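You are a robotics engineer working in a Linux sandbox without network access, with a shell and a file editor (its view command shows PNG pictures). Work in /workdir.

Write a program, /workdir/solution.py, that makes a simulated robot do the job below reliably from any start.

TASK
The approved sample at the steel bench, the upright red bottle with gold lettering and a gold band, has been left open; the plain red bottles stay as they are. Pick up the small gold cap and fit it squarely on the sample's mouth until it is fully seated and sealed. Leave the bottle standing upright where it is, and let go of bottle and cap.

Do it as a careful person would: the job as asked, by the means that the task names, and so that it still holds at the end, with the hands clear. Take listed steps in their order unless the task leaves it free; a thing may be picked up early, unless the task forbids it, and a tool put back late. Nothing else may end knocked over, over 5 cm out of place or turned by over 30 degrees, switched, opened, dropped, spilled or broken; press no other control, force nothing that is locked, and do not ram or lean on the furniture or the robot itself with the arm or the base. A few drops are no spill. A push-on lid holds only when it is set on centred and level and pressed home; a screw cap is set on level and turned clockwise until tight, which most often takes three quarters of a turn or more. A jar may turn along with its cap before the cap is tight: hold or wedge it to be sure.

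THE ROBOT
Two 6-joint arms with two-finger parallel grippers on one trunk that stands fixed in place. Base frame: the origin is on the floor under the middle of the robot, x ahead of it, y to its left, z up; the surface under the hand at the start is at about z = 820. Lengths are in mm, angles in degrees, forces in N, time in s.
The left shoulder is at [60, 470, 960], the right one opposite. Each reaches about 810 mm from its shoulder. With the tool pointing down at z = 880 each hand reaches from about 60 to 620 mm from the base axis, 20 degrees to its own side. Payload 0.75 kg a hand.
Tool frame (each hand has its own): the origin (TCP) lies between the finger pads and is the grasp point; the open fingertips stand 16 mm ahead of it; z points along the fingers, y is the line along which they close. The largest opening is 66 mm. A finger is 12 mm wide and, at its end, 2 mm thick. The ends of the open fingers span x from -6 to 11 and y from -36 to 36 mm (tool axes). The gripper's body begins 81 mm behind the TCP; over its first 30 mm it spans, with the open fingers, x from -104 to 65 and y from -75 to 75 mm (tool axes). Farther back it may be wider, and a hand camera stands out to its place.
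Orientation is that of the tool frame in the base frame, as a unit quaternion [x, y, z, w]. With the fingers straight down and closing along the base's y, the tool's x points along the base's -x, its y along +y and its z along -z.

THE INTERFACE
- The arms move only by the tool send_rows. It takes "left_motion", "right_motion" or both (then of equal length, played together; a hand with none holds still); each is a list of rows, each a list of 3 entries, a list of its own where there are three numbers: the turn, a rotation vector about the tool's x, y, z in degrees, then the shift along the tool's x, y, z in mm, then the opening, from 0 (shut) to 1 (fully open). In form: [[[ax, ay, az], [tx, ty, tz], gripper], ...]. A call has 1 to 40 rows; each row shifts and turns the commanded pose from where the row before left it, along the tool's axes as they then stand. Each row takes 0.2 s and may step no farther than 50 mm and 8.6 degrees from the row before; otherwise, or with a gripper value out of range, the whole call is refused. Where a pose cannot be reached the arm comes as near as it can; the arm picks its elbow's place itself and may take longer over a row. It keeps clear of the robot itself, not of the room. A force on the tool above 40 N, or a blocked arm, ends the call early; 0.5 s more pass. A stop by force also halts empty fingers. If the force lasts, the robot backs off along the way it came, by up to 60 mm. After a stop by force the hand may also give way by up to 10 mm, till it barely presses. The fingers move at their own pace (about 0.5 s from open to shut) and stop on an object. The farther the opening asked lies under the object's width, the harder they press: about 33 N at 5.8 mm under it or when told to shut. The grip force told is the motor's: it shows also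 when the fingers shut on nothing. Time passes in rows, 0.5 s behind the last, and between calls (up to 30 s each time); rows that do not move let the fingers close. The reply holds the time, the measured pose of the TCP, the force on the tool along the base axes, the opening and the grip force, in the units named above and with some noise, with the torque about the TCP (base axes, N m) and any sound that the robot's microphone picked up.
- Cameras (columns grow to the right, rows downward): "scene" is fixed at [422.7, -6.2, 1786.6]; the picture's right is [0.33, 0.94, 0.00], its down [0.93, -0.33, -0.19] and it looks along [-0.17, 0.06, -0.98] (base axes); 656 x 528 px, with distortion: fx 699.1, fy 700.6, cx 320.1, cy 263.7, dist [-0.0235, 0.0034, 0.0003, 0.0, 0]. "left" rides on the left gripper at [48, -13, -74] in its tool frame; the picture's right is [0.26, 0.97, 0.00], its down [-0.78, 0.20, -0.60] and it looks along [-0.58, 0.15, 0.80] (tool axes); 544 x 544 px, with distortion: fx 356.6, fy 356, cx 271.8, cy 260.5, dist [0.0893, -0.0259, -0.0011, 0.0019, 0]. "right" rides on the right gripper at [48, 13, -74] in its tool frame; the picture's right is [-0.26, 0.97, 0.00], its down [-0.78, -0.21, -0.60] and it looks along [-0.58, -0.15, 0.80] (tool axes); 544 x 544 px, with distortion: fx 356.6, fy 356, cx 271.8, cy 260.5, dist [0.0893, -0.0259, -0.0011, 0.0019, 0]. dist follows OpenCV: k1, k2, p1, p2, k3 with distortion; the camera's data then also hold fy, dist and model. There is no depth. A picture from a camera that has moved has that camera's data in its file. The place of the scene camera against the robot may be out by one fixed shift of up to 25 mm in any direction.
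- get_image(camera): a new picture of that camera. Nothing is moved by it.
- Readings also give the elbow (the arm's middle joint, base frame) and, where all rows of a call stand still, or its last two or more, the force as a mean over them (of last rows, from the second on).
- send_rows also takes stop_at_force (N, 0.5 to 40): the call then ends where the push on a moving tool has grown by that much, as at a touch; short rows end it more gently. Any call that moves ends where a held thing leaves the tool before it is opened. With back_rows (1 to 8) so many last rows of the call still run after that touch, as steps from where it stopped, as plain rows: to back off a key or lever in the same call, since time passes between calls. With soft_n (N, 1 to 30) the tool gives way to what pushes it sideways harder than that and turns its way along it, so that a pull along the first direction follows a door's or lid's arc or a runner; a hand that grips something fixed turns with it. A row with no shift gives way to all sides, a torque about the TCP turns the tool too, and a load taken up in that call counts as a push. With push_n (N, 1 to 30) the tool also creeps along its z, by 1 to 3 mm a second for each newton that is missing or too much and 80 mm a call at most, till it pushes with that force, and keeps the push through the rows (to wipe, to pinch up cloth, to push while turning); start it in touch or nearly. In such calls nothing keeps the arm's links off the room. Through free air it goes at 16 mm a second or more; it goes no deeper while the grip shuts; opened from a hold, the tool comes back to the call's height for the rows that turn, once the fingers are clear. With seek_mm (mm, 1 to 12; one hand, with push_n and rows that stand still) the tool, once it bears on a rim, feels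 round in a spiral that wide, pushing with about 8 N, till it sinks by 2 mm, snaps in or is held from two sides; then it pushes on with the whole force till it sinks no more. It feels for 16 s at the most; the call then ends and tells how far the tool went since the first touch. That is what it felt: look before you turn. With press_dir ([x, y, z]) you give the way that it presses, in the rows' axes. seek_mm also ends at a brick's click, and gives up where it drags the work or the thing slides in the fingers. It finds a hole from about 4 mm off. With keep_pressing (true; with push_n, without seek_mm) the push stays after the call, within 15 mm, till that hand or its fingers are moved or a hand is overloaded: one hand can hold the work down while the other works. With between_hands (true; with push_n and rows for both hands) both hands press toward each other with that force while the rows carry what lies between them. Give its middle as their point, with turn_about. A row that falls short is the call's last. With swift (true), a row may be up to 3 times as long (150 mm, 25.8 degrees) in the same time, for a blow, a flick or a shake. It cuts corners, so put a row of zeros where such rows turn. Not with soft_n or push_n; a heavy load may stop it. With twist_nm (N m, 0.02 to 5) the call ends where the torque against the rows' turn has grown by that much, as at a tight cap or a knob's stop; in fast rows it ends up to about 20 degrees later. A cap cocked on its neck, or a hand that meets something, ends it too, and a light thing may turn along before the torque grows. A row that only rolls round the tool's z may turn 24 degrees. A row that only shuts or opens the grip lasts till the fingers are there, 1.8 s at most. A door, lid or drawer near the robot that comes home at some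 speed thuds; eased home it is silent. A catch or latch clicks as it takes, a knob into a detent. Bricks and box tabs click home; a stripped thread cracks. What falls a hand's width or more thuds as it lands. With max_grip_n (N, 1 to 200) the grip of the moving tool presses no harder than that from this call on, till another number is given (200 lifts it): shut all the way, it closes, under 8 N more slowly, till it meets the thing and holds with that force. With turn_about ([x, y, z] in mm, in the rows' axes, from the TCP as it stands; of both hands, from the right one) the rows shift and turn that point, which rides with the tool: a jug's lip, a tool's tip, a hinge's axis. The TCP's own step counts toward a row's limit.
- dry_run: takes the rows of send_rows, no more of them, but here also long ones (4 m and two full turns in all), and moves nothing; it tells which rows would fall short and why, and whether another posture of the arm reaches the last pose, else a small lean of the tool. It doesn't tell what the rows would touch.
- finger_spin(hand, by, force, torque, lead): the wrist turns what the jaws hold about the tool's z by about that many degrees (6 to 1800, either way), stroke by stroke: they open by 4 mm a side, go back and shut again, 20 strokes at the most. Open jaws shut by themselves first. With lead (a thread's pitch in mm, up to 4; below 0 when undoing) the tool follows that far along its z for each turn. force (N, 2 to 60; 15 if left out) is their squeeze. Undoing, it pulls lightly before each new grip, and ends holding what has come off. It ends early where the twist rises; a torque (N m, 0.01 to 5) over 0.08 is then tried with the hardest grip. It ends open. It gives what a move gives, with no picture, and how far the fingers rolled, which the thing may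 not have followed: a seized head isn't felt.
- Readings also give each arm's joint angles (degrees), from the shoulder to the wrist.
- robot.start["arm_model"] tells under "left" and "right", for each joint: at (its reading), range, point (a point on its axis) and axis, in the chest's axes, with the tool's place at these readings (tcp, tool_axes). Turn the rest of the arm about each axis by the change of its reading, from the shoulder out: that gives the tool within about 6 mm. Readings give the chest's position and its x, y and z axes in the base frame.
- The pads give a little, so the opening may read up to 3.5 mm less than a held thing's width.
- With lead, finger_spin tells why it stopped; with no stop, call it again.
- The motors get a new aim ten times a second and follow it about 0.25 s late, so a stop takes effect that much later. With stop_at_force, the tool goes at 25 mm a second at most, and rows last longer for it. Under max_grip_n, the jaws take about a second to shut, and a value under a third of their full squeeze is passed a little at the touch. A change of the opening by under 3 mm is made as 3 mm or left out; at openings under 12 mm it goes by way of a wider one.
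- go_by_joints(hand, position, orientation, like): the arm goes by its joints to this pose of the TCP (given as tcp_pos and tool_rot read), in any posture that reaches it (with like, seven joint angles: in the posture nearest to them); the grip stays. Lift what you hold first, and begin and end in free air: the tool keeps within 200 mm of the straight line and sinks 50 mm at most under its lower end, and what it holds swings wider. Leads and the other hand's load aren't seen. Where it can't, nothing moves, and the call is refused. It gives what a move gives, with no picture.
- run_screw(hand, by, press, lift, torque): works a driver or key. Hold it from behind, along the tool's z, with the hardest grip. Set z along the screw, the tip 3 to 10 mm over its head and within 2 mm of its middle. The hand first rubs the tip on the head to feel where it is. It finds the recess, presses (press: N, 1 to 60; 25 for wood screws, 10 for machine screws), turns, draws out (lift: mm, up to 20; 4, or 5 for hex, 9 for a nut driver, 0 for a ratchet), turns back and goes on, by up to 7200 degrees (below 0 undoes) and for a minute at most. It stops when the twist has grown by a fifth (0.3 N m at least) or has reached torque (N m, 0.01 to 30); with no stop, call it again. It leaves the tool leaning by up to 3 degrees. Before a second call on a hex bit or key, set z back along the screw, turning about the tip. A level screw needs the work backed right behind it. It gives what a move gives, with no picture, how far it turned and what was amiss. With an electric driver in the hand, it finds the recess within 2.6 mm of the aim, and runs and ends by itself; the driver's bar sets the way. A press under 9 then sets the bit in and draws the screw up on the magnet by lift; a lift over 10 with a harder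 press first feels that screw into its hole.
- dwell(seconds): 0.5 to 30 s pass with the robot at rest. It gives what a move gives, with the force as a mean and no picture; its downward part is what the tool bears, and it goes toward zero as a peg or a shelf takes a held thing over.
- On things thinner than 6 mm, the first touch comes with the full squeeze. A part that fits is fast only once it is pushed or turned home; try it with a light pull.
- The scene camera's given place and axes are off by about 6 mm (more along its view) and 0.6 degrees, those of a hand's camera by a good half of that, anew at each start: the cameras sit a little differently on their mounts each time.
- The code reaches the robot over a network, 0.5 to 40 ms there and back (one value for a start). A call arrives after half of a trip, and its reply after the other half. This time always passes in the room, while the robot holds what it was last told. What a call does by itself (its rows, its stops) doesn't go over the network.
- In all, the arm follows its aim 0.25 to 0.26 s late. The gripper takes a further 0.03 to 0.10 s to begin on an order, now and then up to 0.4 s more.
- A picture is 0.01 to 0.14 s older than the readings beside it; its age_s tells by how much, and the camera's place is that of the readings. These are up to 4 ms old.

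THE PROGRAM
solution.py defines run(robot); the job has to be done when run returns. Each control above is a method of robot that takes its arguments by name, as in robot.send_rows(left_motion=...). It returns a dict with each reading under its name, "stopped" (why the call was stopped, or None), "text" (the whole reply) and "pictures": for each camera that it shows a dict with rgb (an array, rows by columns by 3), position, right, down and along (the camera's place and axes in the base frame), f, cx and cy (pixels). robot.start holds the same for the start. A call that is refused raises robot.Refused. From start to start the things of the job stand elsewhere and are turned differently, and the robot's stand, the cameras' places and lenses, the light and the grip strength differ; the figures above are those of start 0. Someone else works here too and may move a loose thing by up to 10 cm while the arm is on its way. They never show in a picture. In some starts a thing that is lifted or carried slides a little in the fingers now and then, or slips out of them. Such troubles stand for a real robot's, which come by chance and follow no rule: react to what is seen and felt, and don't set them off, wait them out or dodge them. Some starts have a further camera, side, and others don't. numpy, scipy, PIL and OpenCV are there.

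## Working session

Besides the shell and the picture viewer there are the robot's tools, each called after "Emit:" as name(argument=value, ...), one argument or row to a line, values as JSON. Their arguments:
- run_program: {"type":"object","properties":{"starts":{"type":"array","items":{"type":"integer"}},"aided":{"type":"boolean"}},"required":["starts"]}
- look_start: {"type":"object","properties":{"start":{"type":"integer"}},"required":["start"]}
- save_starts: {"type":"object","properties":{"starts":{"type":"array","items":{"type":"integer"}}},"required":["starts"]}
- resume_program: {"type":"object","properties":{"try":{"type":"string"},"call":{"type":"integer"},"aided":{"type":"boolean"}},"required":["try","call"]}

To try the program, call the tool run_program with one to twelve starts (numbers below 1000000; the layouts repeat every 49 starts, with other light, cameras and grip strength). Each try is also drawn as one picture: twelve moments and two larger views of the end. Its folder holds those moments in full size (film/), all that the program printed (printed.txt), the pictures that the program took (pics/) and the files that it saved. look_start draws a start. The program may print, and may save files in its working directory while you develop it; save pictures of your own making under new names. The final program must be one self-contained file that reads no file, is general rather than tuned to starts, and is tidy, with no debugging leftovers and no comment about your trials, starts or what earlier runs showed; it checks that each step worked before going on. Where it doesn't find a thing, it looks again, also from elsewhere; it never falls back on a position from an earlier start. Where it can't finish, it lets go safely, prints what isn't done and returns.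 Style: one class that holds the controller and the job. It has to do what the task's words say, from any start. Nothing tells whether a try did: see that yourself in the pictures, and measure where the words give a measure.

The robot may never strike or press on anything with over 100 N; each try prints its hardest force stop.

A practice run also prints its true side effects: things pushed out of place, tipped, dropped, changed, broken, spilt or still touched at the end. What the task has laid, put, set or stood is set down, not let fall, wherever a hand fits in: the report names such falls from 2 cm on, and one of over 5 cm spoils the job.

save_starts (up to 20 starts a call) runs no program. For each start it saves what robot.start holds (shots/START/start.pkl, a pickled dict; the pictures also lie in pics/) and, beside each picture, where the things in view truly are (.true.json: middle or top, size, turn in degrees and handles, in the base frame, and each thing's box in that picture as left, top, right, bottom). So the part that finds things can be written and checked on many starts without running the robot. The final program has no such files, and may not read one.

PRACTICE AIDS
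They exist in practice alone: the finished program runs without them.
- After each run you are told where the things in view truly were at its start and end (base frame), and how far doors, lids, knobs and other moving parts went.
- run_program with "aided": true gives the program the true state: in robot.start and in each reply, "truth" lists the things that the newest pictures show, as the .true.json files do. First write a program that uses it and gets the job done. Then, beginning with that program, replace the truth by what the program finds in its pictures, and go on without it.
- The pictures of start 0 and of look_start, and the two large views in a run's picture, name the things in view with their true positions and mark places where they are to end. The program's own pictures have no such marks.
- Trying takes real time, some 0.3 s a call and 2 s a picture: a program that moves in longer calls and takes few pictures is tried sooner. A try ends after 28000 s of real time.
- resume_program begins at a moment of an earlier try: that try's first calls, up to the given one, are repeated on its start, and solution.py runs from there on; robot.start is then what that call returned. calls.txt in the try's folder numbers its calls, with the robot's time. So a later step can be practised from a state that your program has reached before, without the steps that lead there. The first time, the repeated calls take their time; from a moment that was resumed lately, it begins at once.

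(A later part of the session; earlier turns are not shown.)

```bash
cd /workdir && wc -l dev/main.py && diff dev/main.py dev/main_v19.py && sed -n 1,420p dev/main.py
```

```text
1052 dev/main.py
"""Fit the gold cap on the open sample bottle and press it home.

The arms are soft and read some millimetres off, so every fine step is steered
by sight: outlines of cap and bottle are fitted in the hand cameras, and only
their places relative to each other are trusted. One hand carries the cap while
the other watches from the side. Lengths are in mm, angles in degrees.
"""
from itertools import product
from types import SimpleNamespace

import cv2
import numpy as np
from scipy.interpolate import CubicSpline
from scipy.spatial.transform import Rotation

HANDS = ("left", "right")
OTHER = {"left": "right", "right": "left"}
AHEAD, ASIDE, UP = np.eye(3)
TCP = np.zeros(3)

# The things of the job.
BENCH_HEIGHT = 820.0
CAP_RADIUS, CAP_HEIGHT = 18.5, 27.0
BOTTLE_RADIUS, BOTTLE_HEIGHT = 48.5, 208.0
SEAT_DEPTH = 22.5
BOTTLE_FOOT = (-206.0, 38.2)  # height from the mouth, radius
BOTTLE_SHOULDER = [(-74.5, 47.9), (-62.5, 48.6), (-52.5, 48.0), (-43.0, 45.3),
                   (-34.9, 36.7), (-29.3, 26.8), (-24.5, 17.6)]
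NECK_BORE = [(-19.4, 8.68), (-0.69, 9.2), (-0.24, 9.73), (0.0, 10.9)]
NECK_WALL = [(0.0, 10.9), (-0.38, 12.95), (-1.6, 13.23), (-3.42, 13.0), (-4.74, 13.11),
             (-6.38, 13.61), (-6.9, 13.85), (-8.32, 13.29), (-10.87, 12.55), (-13.16, 12.62),
             (-15.6, 14.37), (-18.97, 14.88), (-20.22, 13.65)]

# The arms. A posture is azimuth, shoulder, elbow and the wrist's rotation vector.
PLAY = np.array([0.12, 1.05, 0.45, 0.25, 0.25, 0.2])  # half of friction's dead band
SAG = np.array([0.0, -1.2, -0.35, 0.0, -0.2, 0.0])  # the middle of that band
STIFFNESS = np.array([185e3, 185e3, 145e3, 60e3, 60e3, 60e3])  # N mm per radian
EASY_REACH, FULL_REACH = 515.0, 540.0  # from shoulder to wrist
LEANS = (40, 55)  # of a hand that holds the cap
TRAVEL_HEIGHT = BENCH_HEIGHT + 290
FULL_WIDTH = 66.0
FINGERTIP = np.array([7.0, 0.0, 16.0])
FINGER_END = [(-7.4, 0, -14), (-1.6, 0, 16), (8.2, 0, 16), (8.2, 1.8, 16), (14.7, 13.1, -14)]
FINGER = np.array(FINGER_END + [(24.7, 30.4, -60), (-16.3, 45, -60), (-16.3, 0, -60)])
HAND_CORNERS = np.array([(x, side * y, z) for side in (-1, 1) for x, y, z in [
    (0, 36, 16), (30, 80, -95), (-30, 80, -95), (-104, 30, -95), (65, 35, -85)]])
AMPLE_ROOM = 35.0

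GRIP_HEIGHT = 23.0  # of the TCP over the cap's rim
HOVER = 16.0  # of the cap's rim over the mouth
MOST_STEPS, MOST_PRESSES = 10, 3


def unit(vector):
    return vector / (np.linalg.norm(vector, axis=-1, keepdims=True) + 1e-12)


def flat(vector):
    return vector * np.array([1.0, 1.0, 0.0])


def length(vector):
    return float(np.linalg.norm(vector))


def ramp(value, low, high):
    return np.clip((value - low) / (high - low), 0, 1)


def turn(vector):
    return Rotation.from_rotvec(vector, degrees=True).as_matrix()


def turn_vector(matrix):
    return Rotation.from_matrix(matrix).as_rotvec(degrees=True)


def swing(start, end):
    """The shortest turn from one direction to another."""
    axis = np.cross(start, end) + 1e-9 * ASIDE
    return turn(unit(axis) * np.degrees(np.arctan2(length(axis), start @ end)))


def bearing(vector):
    return np.degrees(np.arctan2(vector[1], vector[0]))


def leaning(azimuth, lean):
    """Tool axes with the fingers raised from straight down toward an azimuth."""
    return turn(UP * azimuth) @ turn(ASIDE * (180 - lean))


def ring(height, radius, angles):
    return np.stack(np.broadcast_arrays(radius * np.cos(angles), radius * np.sin(angles), height), -1)


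def lathe(profile):
    angles = np.linspace(0, 2 * np.pi, 96, endpoint=False)
    return np.vstack([ring(height, radius, angles) for height, radius in profile])


def rounded(profile):
    way = np.r_[0, np.cumsum(np.linalg.norm(np.diff(profile, axis=0), axis=1))]
    return CubicSpline(way, profile, bc_type="natural")(np.linspace(0, way[-1], 25))


def silhouette(eye, cloud):
    """The closed line of those points that bound a convex thing for an eye."""
    local = (cloud - eye) @ swing(UP, unit(cloud.mean(0) - eye))
    seen = local[:, :2] / np.maximum(local[:, 2:], 10)
    order = cv2.convexHull(seen.astype(np.float32), returnPoints=False)[:, 0]
    return cloud[np.r_[order, order[0]]]


def cap_edges(eye):
    """The cap's edges for an eye in its frame, each with whether it is outline."""
    away = max(length(eye[:2]), CAP_RADIUS + 0.1)
    half = np.arccos(CAP_RADIUS / away)
    near = np.radians(bearing(eye)) + np.linspace(-half, half, 25)
    far = np.radians(bearing(eye)) + np.linspace(half, 2 * np.pi - half, 35)
    edges = [(ring((0, CAP_HEIGHT), CAP_RADIUS, angle), True) for angle in near[[0, -1]]]
    for height, facing in ((0, -1), (CAP_HEIGHT, 1)):
        face_shown = facing * (eye[2] - height) / away
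        edges.append((ring(height, CAP_RADIUS, near), face_shown < -0.02))
        if face_shown > 0.08:
            edges.append((ring(height, CAP_RADIUS, far), True))
    return edges


def bottle_edges(eye):
    return [(silhouette(eye, lathe([BOTTLE_FOOT, *rounded(BOTTLE_SHOULDER)])), True)]


# Solids of revolution. The cap's origin is the middle of its rim, the bottle's
# that of its mouth.
CAP = SimpleNamespace(colour="gold", edges=cap_edges, foot=0.0, middle=CAP_HEIGHT / 2,
                      areas=(250, 3500))
BOTTLE = SimpleNamespace(colour="red", edges=bottle_edges, foot=-BOTTLE_HEIGHT - 10,
                         middle=-100.0, areas=(3000, 24000))


def disc(size):
    return cv2.getStructuringElement(cv2.MORPH_ELLIPSE, (size, size))


def make_view(picture):
    """A picture with its camera and soft maps of what is gold and what is red."""
    rgb = cv2.GaussianBlur(np.asarray(picture["rgb"], np.float32), (0, 0), 0.7)
    log = np.log(cv2.GaussianBlur(rgb, (0, 0), 0.8) + 8)
    redness, yellowness = log[..., 0] - log[..., 1], log[..., 1] - log[..., 2]
    grey = ((rgb[..., 1] > 50) & (rgb.max(2) < 235)
            & (abs(redness) < 0.3) & (abs(yellowness) < 0.3))
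    if grey.any():
        redness = redness - np.median(redness[grey])
        yellowness = yellowness - np.median(yellowness[grey])
    axes = np.array([picture["right"], picture["down"], picture["along"]], float).T
    return SimpleNamespace(
        rgb=rgb,
        gold=(ramp(yellowness, 0.1, 0.35) * ramp(0.85 * yellowness - redness, 0, 0.1)
              * ramp(redness, -0.06, 0.03)),
        red=ramp(redness - np.maximum(yellowness, 0), 0.15, 0.45),
        fingers=np.zeros(rgb.shape[:2], np.float32),
        origin=np.array(picture["position"], float),
        axes=Rotation.from_matrix(axes).as_matrix(),
        lens=np.array([[picture["f"], 0, picture["cx"]],
                       [0, picture.get("fy", picture["f"]), picture["cy"]], [0, 0, 1.0]]),
        dist=np.array(picture.get("dist", np.zeros(5)), float))


def project(view, points):
    local = (points - view.origin) @ view.axes
    x, y = np.moveaxis(np.clip(local[..., :2] / np.maximum(local[..., 2:], 1), -1.4, 1.4), -1, 0)
    k1, k2, p1, p2, k3 = view.dist
    square = x * x + y * y
    gain = 1 + square * (k1 + square * (k2 + square * k3))
    bent = np.stack([x * gain + 2 * p1 * x * y + p2 * (square + 2 * x * x),
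                     y * gain + 2 * p2 * x * y + p1 * (square + 2 * y * y)], -1)
    return bent * np.diag(view.lens)[:2] + view.lens[:2, 2]


def in_picture(view, pixels, margin=2):
    size = np.array(view.rgb.shape[1::-1])
    return np.all((pixels >= margin) & (pixels < size - margin), -1)


def sample(image, pixels):
    grid = pixels.reshape(len(pixels), -1, 2).astype(np.float32)
    values = cv2.remap(image, grid, None, cv2.INTER_LINEAR, borderMode=cv2.BORDER_REPLICATE)
    return values.reshape(pixels.shape[:-1] + image.shape[2:])


def stations(view, line, spacing):
    """Points every few pixels along a line, with its normals in the picture."""
    local = (line - view.origin) @ view.axes
    seen = np.c_[local[:, :2], np.ones(len(line))] / np.maximum(local[:, 2:], 10)
    way = np.r_[0, np.cumsum(np.linalg.norm(np.diff(seen[:, :2], axis=0), axis=1))]
    way *= view.lens[0, 0]

    def at(marks):
        x, y, nearness = (np.interp(marks, way, column) for column in seen.T)
        return view.origin + (np.c_[x, y, np.ones(len(x))] / nearness[:, None]) @ view.axes.T

    marks = np.arange(spacing, way[-1] - 0.7 * spacing, spacing)
    marks = marks[in_picture(view, project(view, at(marks)))]
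    tangents = unit(project(view, at(marks + 1)) - project(view, at(marks - 1)))
    return at(marks), np.c_[tangents[:, 1], -tangents[:, 0]]


def contour(view, solid, origin, axis):
    """Points on a solid's visible edges, their normals, and which are outline."""
    axes = swing(UP, axis)
    eye = (view.origin - origin) @ axes
    spacing = np.clip(0.08 * abs(solid.middle) * view.lens[0, 0] / length(eye), 1.5, 4)
    parts = []
    for line, outline in solid.edges(eye):
        points, normals = stations(view, origin + line @ axes.T, spacing)
        parts.append((points, normals, np.full(len(points), outline)))
    points, normals, outer = (np.concatenate(part) for part in zip(*parts))
    outward = project(view, points) - project(view, origin + solid.middle * axis)
    normals *= np.sign((outward * normals).sum(1, keepdims=True))
    if len(points) and length(eye) > 125:
        free = sample(view.fingers, project(view, points)) < 0.5
        points, normals, outer = points[free], normals[free], outer[free]
    return points, normals, outer


def edge_choices(view, colour, pixels, normals, outer, reach):
    """Offsets of the edges across a contour, and how well each suits the solid."""
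    offsets = np.arange(-reach - 5, reach + 5.1, 0.5)
    across = pixels[:, None] + offsets[:, None] * normals[:, None]
    tangents = np.c_[-normals[:, 1], normals[:, 0]]
    strips = across[:, :, None] + np.array([[-1.5], [0], [1.5]]) * tangents[:, None, None]
    shades = sample(view.rgb, strips).mean(2)
    tint = cv2.blur(sample(colour, strips).mean(2), (9, 1))
    slope = np.linalg.norm(shades[:, 2:] - shades[:, :-2], axis=2)
    before, here, after = slope[:, 8:-10], slope[:, 9:-9], slope[:, 10:-8]
    within, beyond = tint[:, 4:-16], tint[:, 16:-4]
    suits = np.where(outer[:, None], ramp(within - beyond, -0.02, 0.5) * (1.15 - beyond),
                     tint[:, 10:-10])
    contrast = (here / (cv2.blur(shades.mean(2), (9, 1))[:, 10:-10] + 60)) ** 2
    peak = (here >= before) & (here > after) & in_picture(view, across[:, 10:-10], 1)
    shift = 0.25 * (before - after) / np.minimum(before - 2 * here + after, -1e-6)
    return offsets[10:-10] + shift * peak, peak * suits * contrast / (contrast + 0.01)


def best_shift(view, colour, points, normals, radius):
    """The shift with which an outline best encloses a colour."""
    every = max(1, len(points) // 50)
    points, normals = points[::every], normals[::every]
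    axes = swing(UP, unit(points.mean(0) - view.origin))
    best = np.zeros(3)
    for span, depth, count in ((1, 1, 25), (1 / 6, 1 / 3, 7), (1 / 18, 1 / 9, 5)):
        side = np.linspace(-span, span, count)
        grid = np.stack(np.meshgrid(side, side, np.linspace(-depth, depth, 7)), -1)
        shifts = best + radius * grid.reshape(-1, 3) @ axes.T
        pixels = project(view, points + shifts[:, None])
        step = sum(sample(colour, pixels - gap * normals) - sample(colour, pixels + gap * normals)
                   for gap in (2, 6))
        best = shifts[(step * in_picture(view, pixels)).sum(1).argmax()]
    return best


def fit(view, solid, guess, upright, radius, sway=3.0, search=True):
    """Fit a solid to the picture's edges, from a guess of its origin and axis.

    The result holds origin, axis, and the share and the number of the contour's
    points that edges support.
    """
    origin, axis, colour = guess, upright, getattr(view, solid.colour)
    points, normals, outer = contour(view, solid, origin, axis)
    if search and outer.sum() >= 12:
        origin = guess + best_shift(view, colour, points[outer], normals[outer], radius)
    prior = np.diag(np.r_[[radius] * 3, [np.radians(sway)] * 3, 0.4] ** -2.0)
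    for reach in (12, 6, 3):
        points, normals, outer = contour(view, solid, origin, axis)
        if len(points) < 25:
            return SimpleNamespace(origin=guess, axis=upright, support=0.0, evidence=0.0)
        pixels = project(view, points)
        offsets, weights = edge_choices(view, colour, pixels, normals, outer, reach)
        by_shift = np.stack([((project(view, points + 0.1 * way) - pixels) * normals).sum(1) * 10
                             for way in np.eye(3)], 1)
        by_tilt = np.cross(points - origin, by_shift) @ (np.eye(3) - np.outer(axis, axis))
        effect = np.c_[by_shift, by_tilt, outer]
        strayed = np.r_[origin - guess, np.cross(upright, axis), 0]
        change = np.zeros(7)
        for width in np.geomspace(reach / 2, max(reach / 7, 0.8), 10):
            shares = weights * np.exp(-0.5 * ((offsets - (effect @ change)[:, None]) / width) ** 2)
            shares /= shares.sum(1, keepdims=True) + 0.06
            trust = max(width, 1.5) ** -2
            system = trust * (effect.T * shares.sum(1)) @ effect + prior
            change = np.linalg.solve(
                system, trust * effect.T @ (shares * offsets).sum(1) - prior @ strayed)
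        origin, axis = origin + change[:3], unit(axis + np.cross(change[3:6], axis))
    return SimpleNamespace(origin=origin, axis=axis, support=shares.sum(1).mean(),
                           evidence=shares.sum())


def neck_lines(view, mouth, axis, spacing):
    """Points where the sight grazes the glass neck, with their normals in the picture."""
    axes = swing(UP, axis)
    eye = (view.origin - mouth) @ axes
    parts = []
    for profile, side in product((np.array(NECK_BORE), np.array(NECK_WALL)), (-1, 1)):
        rise, flare = np.diff(profile, axis=0).T
        cosines = (profile[1:, 1] + flare / rise * (eye[2] - profile[1:, 0])) / length(eye[:2])
        angles = np.radians(bearing(eye)) + side * np.arccos(cosines.clip(-1, 1))
        knots = np.c_[np.repeat(profile, 2, axis=0)[1:-1], np.repeat(angles, 2)]
        line = ring(*np.linspace(knots[:-1], knots[1:], 8, axis=1).reshape(-1, 3).T)
        parts.append(stations(view, mouth + line @ axes.T, spacing))
    return [np.concatenate(part) for part in zip(*parts)]


def fit_neck(view, mouth, axis, cap):
    """Fit the glass neck, which shows only as dark lines, in the view past the cap.

    The result holds origin, axis, and how far they stand out against the next best.
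    """
    grey = cv2.GaussianBlur(np.log(view.rgb.mean(2) + 20), (0, 0), 1.0)
    bends = np.dstack([cv2.Sobel(grey, -1, *order) for order in ((2, 0), (1, 1), (0, 2))])
    bends /= np.sqrt(cv2.GaussianBlur(bends ** 2 @ (1, 2, 1), (0, 0), 2.5))[..., None] + 0.012
    hidden = np.pad(np.zeros_like(grey[2:, 2:]), 1, constant_values=1)
    outline = project(view, contour(view, CAP, cap.origin, cap.axis)[0])
    cv2.fillConvexPoly(hidden, cv2.convexHull(outline.astype(np.int32)), 1)
    bends[cv2.dilate(hidden, disc(9)) > 0] = 0
    sight = unit(mouth - view.origin)
    side = unit(np.cross(UP, sight))
    shifts, tilts = [side, np.cross(sight, side), sight], [side, np.cross(side, UP)]
    wide = np.array(list(product(np.arange(-12, 12.1, 0.4), np.arange(-5, 5.1, 0.5),
                                 (-3, 0, 3), (0,), (-2.5, 0, 2.5))))
    close = np.array(list(product((0, -1, 1), repeat=5))) * (0.2, 0.3, 1.2, 1.5, 1.0)
    for trials in [wide] + [close * scale for scale in np.geomspace(1, 0.15, 10)]:
        points, normals = neck_lines(view, mouth, axis, 8 if trials is wide else 3)
        middle, turns = mouth - 10 * axis, turn(trials[:, 3:] @ tilts)
        middles = middle + trials[:, :3] @ shifts
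        pixels = project(view, middles[:, None] + (points - middle) @ turns.transpose(0, 2, 1))
        x, y = normals.T
        scores = (sample(bends, pixels) * np.c_[x * x, 2 * x * y, y * y]).sum((1, 2))
        best = scores.argmax()
        axis = turns[best] @ axis
        mouth = middles[best] + 10 * axis
        if trials is wide:
            rivals = np.linalg.norm((wide - wide[best])[:, :2] / (1.5, 2.5), axis=1) > 1
            lead = scores[best] / (scores[rivals].max() + 1e-6)
    return SimpleNamespace(origin=mouth, axis=axis, lead=lead)


def patches(view, solid):
    """Rough origins for the patches that could be this solid on the bench."""
    mask = (getattr(view, solid.colour) > 0.5).astype(np.uint8)
    mask = cv2.morphologyEx(mask, cv2.MORPH_OPEN, np.ones((5, 5), np.uint8))
    _, _, stats, centres = cv2.connectedComponentsWithStats(mask)
    places = []
    for area, centre in zip(stats[1:, cv2.CC_STAT_AREA], centres[1:]):
        seen = cv2.undistortPoints(centre.reshape(1, 1, 2), view.lens, view.dist)
        ray = view.axes @ np.r_[seen.ravel(), 1]
        if ray[2] < -0.1:
            depth = (BENCH_HEIGHT + solid.middle - solid.foot - view.origin[2]) / ray[2]
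            size = area * (depth / view.lens[0, 0]) ** 2 / length(ray)
            if depth > 0 and solid.areas[0] < size < solid.areas[1]:
                places.append(view.origin + depth * ray - solid.middle * UP)
    return places


def locate(view, solid, guess, radius):
    """Fit an upright solid near a guess, or wherever nearby it has been put.

    A cap on which a second one seems to stand is the mirror image in the bench;
    the bottle's outline can slide along its taper, so it is tried at several heights.
    """
    others = sorted(patches(view, solid), key=lambda place: length(place - guess))
    for place in [guess] + [place for place in others if length(place - guess) < 160]:
        found = fit(view, solid, place, UP, radius)
        if solid is CAP:
            above = fit(view, CAP, found.origin + CAP_HEIGHT * found.axis, UP, 30, search=False)
            found = above if above.support > 0.45 else found
        else:
            found = max((fit(view, solid, found.origin + rise * found.axis, found.axis, 20)
                         for rise in (0, 25, -25)), key=lambda again: again.support)
        if found.support > 0.45:
            return found
        radius = 30
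    return None


def lettering(view, bottle):
    """The share of a bottle's near side that bears gold marks."""
    angles = np.radians(bearing(view.origin - bottle.origin) + np.linspace(-65, 65, 60))
    wall = np.array([ring(height, np.interp(height, (-208, -70), (38, 48)), angles)
                     for height in np.arange(-195, -70, 1.5)])
    pixels = project(view, bottle.origin + wall @ swing(UP, bottle.axis).T)
    shades = np.log(sample(view.rgb, pixels) + 8)
    yellowness = shades[..., 1] - shades[..., 2]
    return np.mean(yellowness > np.percentile(yellowness, 35) + 0.25)


def bare_steps(view, cap):
    """Steps from a standing cap to places on the bench well away from any edge or thing."""
    steps = np.arange(-240, 241, 2.0)
    offsets = np.stack(np.meshgrid(steps, steps, 0), -1)[:, :, 0]
    pixels = project(view, cap.origin + offsets @ swing(UP, cap.axis).T)
    grey = cv2.medianBlur(np.log(view.rgb.mean(2) + 20), 5)
    edges = cv2.morphologyEx(grey, cv2.MORPH_GRADIENT, disc(5)) + view.fingers
    away = np.linalg.norm(offsets, axis=2)
    smooth = (sample(edges, pixels) < 0.16) & in_picture(view, pixels) | (away < 30)
    room = 2 * cv2.distanceTransform(smooth.astype(np.uint8), cv2.DIST_L2, 5)
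    _, regions = cv2.connectedComponents((room > 10).astype(np.uint8))
    bare = (room > CAP_RADIUS + 25) & (regions == regions[away == 0])
    return offsets[::6, ::6][bare[::6, ::6]]


class CapFitter:
    """Controller for the two soft arms, and the job that they do."""

    def __init__(self, robot):
        self.robot = robot
        self.reading = robot.start
        self.fixed_cameras = [name for name in robot.start["pictures"] if name not in HANDS]
        self.arms = {hand: self.describe_arm(hand) for hand in HANDS}
        self.mouth = None  # of the sample, as last seen
        self.plain_bottles = []
```

```bash
cd /workdir && sed -n 420,760p dev/main.py
```

```text
        self.plain_bottles = []
        self.carrier = None  # the hand that holds the cap
        self.held = None  # the cap's rim and axis in that hand's tool frame
        self.taken_from = None  # the cap's place and the tool's axes at the grasp
        self.capped = False  # the cap is on the neck
        self.square = False  # it is seen all the way down and straight
        self.snapped = False  # it was heard to snap home
        self.presses = 0
        for hand in HANDS:
            self.align(hand, make_view(robot.start["pictures"][hand]))

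    # ------------------------------------------------------------------ arms

    def describe_arm(self, hand):
        start = self.robot.start
        model = start["arm_model"][hand]
        shoulder, elbow, wrist = np.array(model["point"])[[1, 3, 5]]
        position, axes = self.pose(hand)
        camera = start["pictures"][hand]
        return SimpleNamespace(
            shoulder=start["chest position"] + shoulder @ np.array(start["chest axes"]),
            upper=length(elbow - shoulder), fore=length(wrist - elbow),
            hand=length(model["tcp"] - wrist),
            eye=(camera["position"] - position) @ axes, sight=camera["along"] @ axes,
            darkness=0.0, misplaced=np.zeros(3),
            play=PLAY.copy(), sag=SAG.copy(), opening=1.0, aim=None, sinking=False)

    def pose(self, hand):
        return (np.array(self.reading[hand + "_tcp_pos"], float),
                Rotation.from_quat(self.reading[hand + "_tool_rot"]).as_matrix())

    def where(self, hand, point):
        position, axes = self.pose(hand)
        return position + axes @ point

    def posture(self, hand):
        return self.inverse(hand, *self.pose(hand))

    def to_wrist(self, hand, position, axes):
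        arm = self.arms[hand]
        return position - arm.hand * axes[:, 2] - arm.shoulder

    def forward(self, hand, posture):
        arm = self.arms[hand]
        upper = turn(UP * posture[0]) @ turn(ASIDE * posture[1])
        fore = upper @ turn(ASIDE * posture[2])
        axes = fore @ turn(posture[3:]) @ leaning(0, 90)
        return (arm.shoulder + arm.upper * upper[:, 0] + arm.fore * fore[:, 0]
                + arm.hand * axes[:, 2]), axes

    def inverse(self, hand, position, axes):
        arm = self.arms[hand]
        wrist = self.to_wrist(hand, position, axes)
        cosine = (wrist @ wrist - arm.upper ** 2 - arm.fore ** 2) / (2 * arm.upper * arm.fore)
        bend = np.arccos(np.clip(cosine, -0.99, 0.99))
        rise = (np.arctan2(wrist[2], length(wrist[:2]))
                + np.arctan2(arm.fore * np.sin(bend), arm.upper + arm.fore * np.cos(bend)))
        shoulder, elbow = np.degrees([-rise, bend])
        fore = turn(UP * bearing(wrist)) @ turn(ASIDE * (shoulder + elbow))
        return np.r_[bearing(wrist), shoulder, elbow,
                     turn_vector(fore.T @ axes @ leaning(0, 90).T)]

    def levers(self, hand, point):
        """How far a point of the tool goes for a degree of each joint."""
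        posture = self.posture(hand)
        poses = [self.forward(hand, posture + step) for step in 0.01 * np.eye(6)]
        moved = np.array([position + axes @ point for position, axes in poses])
        return (moved - self.where(hand, point)).T / 0.01

    def outward(self, hand, place, lean, skew=0.0):
        return leaning(bearing(place - self.arms[hand].shoulder) + skew, lean)

    def stretch(self, hand, place, lean, skew=0.0):
        return length(self.to_wrist(hand, place, self.outward(hand, place, lean, skew)))

    def easy_lean(self, hand, place, least=LEANS[0], skew=0.0):
        """The smallest lean that lets the arm work at a place with a bent elbow."""
        return next((lean for lean in range(least, LEANS[1], 2)
                     if self.stretch(hand, place, lean, skew) < EASY_REACH), LEANS[1])

    # ---------------------------------------------------------------- motion

    def send(self, hand, aim, pace):
        """Take the commanded pose to that of a posture, straight where that can be.

        Rows cannot take the wrist through its stretched position, and they need
        a known pose to start from; in those cases the arm goes by its joints.
        """
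        arm = self.arms[hand]
        arm.sinking = False
        pitches = self.posture(hand)[4], aim[4]
        if arm.aim is not None and (min(pitches) > 10 or max(pitches) < -10):
            start, axes = self.forward(hand, arm.aim)
            end, end_axes = self.forward(hand, aim)
            shift, twist = (end - start) @ axes, turn_vector(axes.T @ end_axes)
            count = int(np.clip(np.ceil(max(length(shift) / pace, length(twist) / 6)), 1, 38))
            arm.aim = aim
            self.play(hand, [(twist / count, shift @ turn(twist * row / count) / count)
                             for row in range(count)])
            if arm.aim is not None:
                return
        try:
            self.send_by_joints(hand, aim)
        except self.robot.Refused:
            self.send_by_joints(hand, (self.posture(hand) + aim) / 2)
            self.send_by_joints(hand, aim)

    def send_by_joints(self, hand, aim):
        if abs(aim[5]) < 4:
            aim = np.r_[aim[:5], np.clip(aim[5], -0.3 * abs(aim[4]), 0.3 * abs(aim[4]))]
        position, axes = self.forward(hand, aim)
        reply = self.robot.go_by_joints(
            hand=hand, position=position.tolist(),
            orientation=Rotation.from_matrix(axes).as_quat().tolist(),
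            like=[*self.reading[hand + "_joint angles"][:4], 0, float(aim[4]), 0])
        self.arms[hand].aim = aim
        self.take_in(hand, reply)

    def play(self, hand, steps):
        """Play steps of turn and shift, and let the arm come to rest."""
        rows = [[twist.tolist(), shift.tolist(), self.arms[hand].opening]
                for twist, shift in steps + [np.zeros((2, 3))] * 2]
        self.take_in(hand, self.robot.send_rows(**{hand + "_motion": rows}))

    def take_in(self, hand, reply):
        """Note a move's readings and sounds, and what it has done to the commanded poses."""
        self.reading = reply
        if any(line.startswith("heard") and "snap" in line for line in reply["text"].splitlines()):
            self.snapped = True
        dropped = self.carrier and (reply[self.carrier + "_gripper_width"] < CAP_HEIGHT - 8
                                    or "left the tool" in reply["text"])
        if reply["stopped"]:
            for name, arm in self.arms.items():
                arm.aim, arm.sinking = None if dropped else self.posture(name), False
        elif "out of reach" in reply["text"]:
            self.arms[hand].aim = None
        if dropped:
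            self.carrier = None
            raise RuntimeError("the cap slipped out of the fingers")

    def set_opening(self, hand, opening):
        self.arms[hand].opening = opening
        self.play(hand, [])

    def drive(self, hand, change, pace=30.0, free=True):
        """Turn the joints by so much, aiming beyond friction's dead band.

        Joints that are to stand still are aimed at the band's middle. Moves in
        free air also teach where the band lies.
        """
        arm = self.arms[hand]
        before, way = self.posture(hand), np.sign(change)
        self.send(hand, before + change + arm.sag + way * arm.play, pace)
        if free and not self.reading["stopped"]:
            went = self.posture(hand) - before
            moved = abs(went) > 0.3 * PLAY
            way = np.where(moved, np.sign(went), way)
            error = arm.aim - before - went - arm.sag - way * arm.play
            error *= moved | (error * way > 0)
            arm.sag += 0.45 * error
            arm.play = np.clip(arm.play + 0.25 * way * error, 0.6 * PLAY, 1.5 * PLAY)

    def move(self, hand, place, axes, point=TCP, tolerance=20.0, pace=30.0):
        """Bring a point of the tool to a place, with the tool turned as given."""
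        goal = self.inverse(hand, place - axes @ point, axes)
        self.drive(hand, goal - self.posture(hand), pace)
        for _ in range(1 if self.reading["stopped"] else 4):
            error = place - self.where(hand, point)
            change = goal - self.posture(hand)
            change[abs(change) < 1 + tolerance / 10] = 0
            if length(error) < tolerance and not change[3:].any():
                return
            if length(error) < 25:
                levers = self.levers(hand, point)
                change[:3] = np.linalg.solve(levers[:, :3], error - levers[:, 3:] @ change[3:])
            self.drive(hand, change, min(pace, 15))
        if length(place - self.where(hand, point)) > tolerance + 15:
            raise RuntimeError(f"the {hand} arm does not get where it is sent")

    def descent(self, hand):
        """The joints' turns that sink the tool by a millimetre."""
        position, axes = self.pose(hand)
        return self.inverse(hand, position - UP, axes) - self.posture(hand)

    def lower(self, hand, point, place, tolerance=3.0):
        """Sink a point of the tool to a place in small steps; tell if it met something.

        While shoulder and elbow keep turning one way, their friction does not
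        show, so sideways errors are mended by the azimuth and the wrist alone.
        """
        arm = self.arms[hand]
        if not arm.sinking:
            self.drive(hand, self.descent(hand) * (0, 1, 1, 0, 1, 0), pace=8, free=False)
        unmet, snapped = 0.0, self.snapped
        for _ in range(24):
            before = self.where(hand, point)
            error = flat(place - before)
            step = np.clip((before - place)[2], 0, 3)
            if unmet > 6.5 or self.snapped != snapped or step < 1 and length(error) < tolerance:
                break
            ways = np.c_[self.descent(hand), np.eye(6)[:, [0, 4]]]
            amounts = np.linalg.solve(self.levers(hand, point) @ ways, 0.7 * error - step * UP)
            self.send(hand, arm.aim + ways @ amounts.clip((0, -1, -1), (6, 1, 1)), pace=4)
            sunk = (before - self.where(hand, point))[2]
            unmet = 0.0 if sunk > 0.6 * step else unmet + step - sunk
        arm.sinking = True
        return unmet > 6.5

    def load(self, hand):
        """The upward push on the tool that the shoulder's torque stands for."""
        lever = self.pose(hand)[0] - self.arms[hand].shoulder
        torque = (np.cross(lever, self.reading[hand + "_force"])
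                  + 1000 * np.array(self.reading[hand + "_ft_torque"]))
        return torque @ np.cross(lever, UP) / length(flat(lever)) ** 2

    def rise(self, hand):
        """Go up to travel height, drawing back as far as the elbow needs."""
        position, axes = self.pose(hand)
        if position[2] < TRAVEL_HEIGHT - 20:
            self.move(hand, self.overhead(hand, position, axes), axes)

    def overhead(self, hand, position, axes):
        place = flat(position) + UP * max(position[2], TRAVEL_HEIGHT)
        back = unit(flat(self.arms[hand].shoulder - place))
        for _ in range(25):
            if length(self.to_wrist(hand, place, axes)) > EASY_REACH:
                place += 10 * back
        return place

    def travel(self, hand, position, axes):
        """Go to a pose by a way that leads over the bottles."""
        if length(flat(position - self.pose(hand)[0])) > 60:
            self.rise(hand)
            if position[2] < TRAVEL_HEIGHT - 30:
                self.move(hand, self.overhead(hand, position, axes), axes)
        self.move(hand, position, axes)

    def rest(self, hand):
        shoulder = self.arms[hand].shoulder
        azimuth = -50 * np.sign(shoulder[1])
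        position = flat(shoulder) + turn(UP * azimuth) @ (270 * AHEAD) + UP * (TRAVEL_HEIGHT + 30)
        if length(position - self.pose(hand)[0]) > 25:
            self.travel(hand, position, leaning(azimuth, 10))

    # ----------------------------------------------------------------- sight

    def look(self, camera):
        view = make_view(self.robot.get_image(camera=camera)["pictures"][camera])
        if camera in HANDS:
            self.align(camera, view)
        return view

    def align(self, hand, view):
        """Mend the place of a hand's camera by where its fingers show, and mask them."""
        arm, width = self.arms[hand], self.reading[hand + "_gripper_width"]
        position, axes = self.pose(hand)
        outlines = [position + ((FINGER + width / 2 * ASIDE) * (1, side, 1))[::side] @ axes.T
                    for side in (-1, 1)]
        if width > FULL_WIDTH - 0.5:
            arm.darkness = arm.darkness - np.log(view.rgb.mean(2) + 20)
            tips = zip(*(stations(view, outline[:len(FINGER_END)], 4) for outline in outlines))
            arm.misplaced = best_shift(view, arm.darkness, *map(np.vstack, tips), 15) @ axes
        view.origin -= axes @ arm.misplaced
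        for outline in outlines:
            cv2.fillPoly(view.fingers, [project(view, outline).astype(np.int32)], 1)
        view.fingers = cv2.dilate(view.fingers, disc(13))

    def vantage(self, hand, target, distance, lean, skew=0.0):
        """The pose from which a hand's camera looks at a target."""
        arm = self.arms[hand]
        position = target
        for _ in range(4):
            axes = self.outward(hand, position, lean, skew)
            position = target - axes @ (arm.eye + distance * arm.sight)
        return position, axes

    def watch(self, hand, mouth):
        """Post a hand where it sees a whole bottle and leaves room for the other."""
        for step in range(8):
            position, axes = self.vantage(hand, mouth - 25 * UP, 255 + 20 * step, 22 + 2 * step)
            if length(self.to_wrist(hand, position, axes)) < EASY_REACH + 10:
                break
        if length(position - self.pose(hand)[0]) > 20:
            self.travel(hand, position, axes)

    def within_reach(self, place):
        return place[0] > 150 and any(
            self.stretch(hand, place, 55) < FULL_REACH for hand in HANDS)

    def nearest_hand(self, place):
        return min(HANDS, key=lambda hand: length(place - self.arms[hand].shoulder))

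    def sightings(self, solid):
        """Places where a solid may stand: by the fixed cameras, then by the hands."""
        for camera in self.fixed_cameras:
            yield [place for place in patches(self.look(camera), solid) if self.within_reach(place)]
        for azimuth in (50, 20, -10):
            for hand in HANDS:
                self.rest(OTHER[hand])
                shoulder = self.arms[hand].shoulder
                heading = -azimuth * np.sign(shoulder[1])
                position = flat(shoulder) + turn(UP * heading) @ (270 * AHEAD)
                self.travel(hand, position + UP * (TRAVEL_HEIGHT + 30), leaning(heading, 5))
                yield [place for place in patches(self.look(hand), solid) if self.within_reach(place)]

    def ask_watcher(self, cap):
        """The mouth and axis of the bottle for the carrying hand, by what the other one sees."""
        view = self.look(OTHER[self.carrier])
        bottle = locate(view, BOTTLE, self.mouth, 30)
        if bottle is None or length(bottle.origin - self.mouth) > 45:
            raise RuntimeError("the sample is not where it was")
        far_cap = fit(view, CAP, cap.origin, cap.axis, 35, 5)
        if far_cap.support < 0.3:
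            raise RuntimeError("the watching hand does not see the cap")
        frame = swing(far_cap.axis, cap.axis)
        return SimpleNamespace(origin=cap.origin + frame @ (bottle.origin - far_cap.origin),
                               axis=frame @ bottle.axis, looks=0)

    def sight_mouth(self, known):
        """Improve on what is known of the mouth by a close look at the neck."""
        view = self.look(self.carrier)
        cap = self.see_held_cap(view)
        if not (known and known.looks):
            known = self.ask_watcher(cap)
        if length(flat(cap.origin - known.origin)) > 18:
            return known
        neck = fit_neck(view, known.origin, known.axis, cap)
        if neck.lead < 1.25:
            return known
        share = 0.6 if known.looks and length(neck.origin - known.origin) < 2.5 else 1.0
        return SimpleNamespace(origin=known.origin + share * (neck.origin - known.origin),
                               axis=unit((known.looks + 1) * known.axis + neck.axis),
                               looks=known.looks + 1)

    def see_held_cap(self, view):
        position, axes = self.pose(self.carrier)
        cap = SimpleNamespace(origin=position + axes @ self.held.rim, axis=axes @ self.held.axis)
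        for pivots, radius in (((0, -9, 9, -18, 18), 6), ((0, -5, 5), 2)):
            grip = cap.origin + GRIP_HEIGHT * cap.axis
            trials = [turn(pivot * axes[:, 1]) @ cap.axis for pivot in pivots]
            cap = max((fit(view, CAP, grip - GRIP_HEIGHT * axis, axis, radius, 6) for axis in trials),
```

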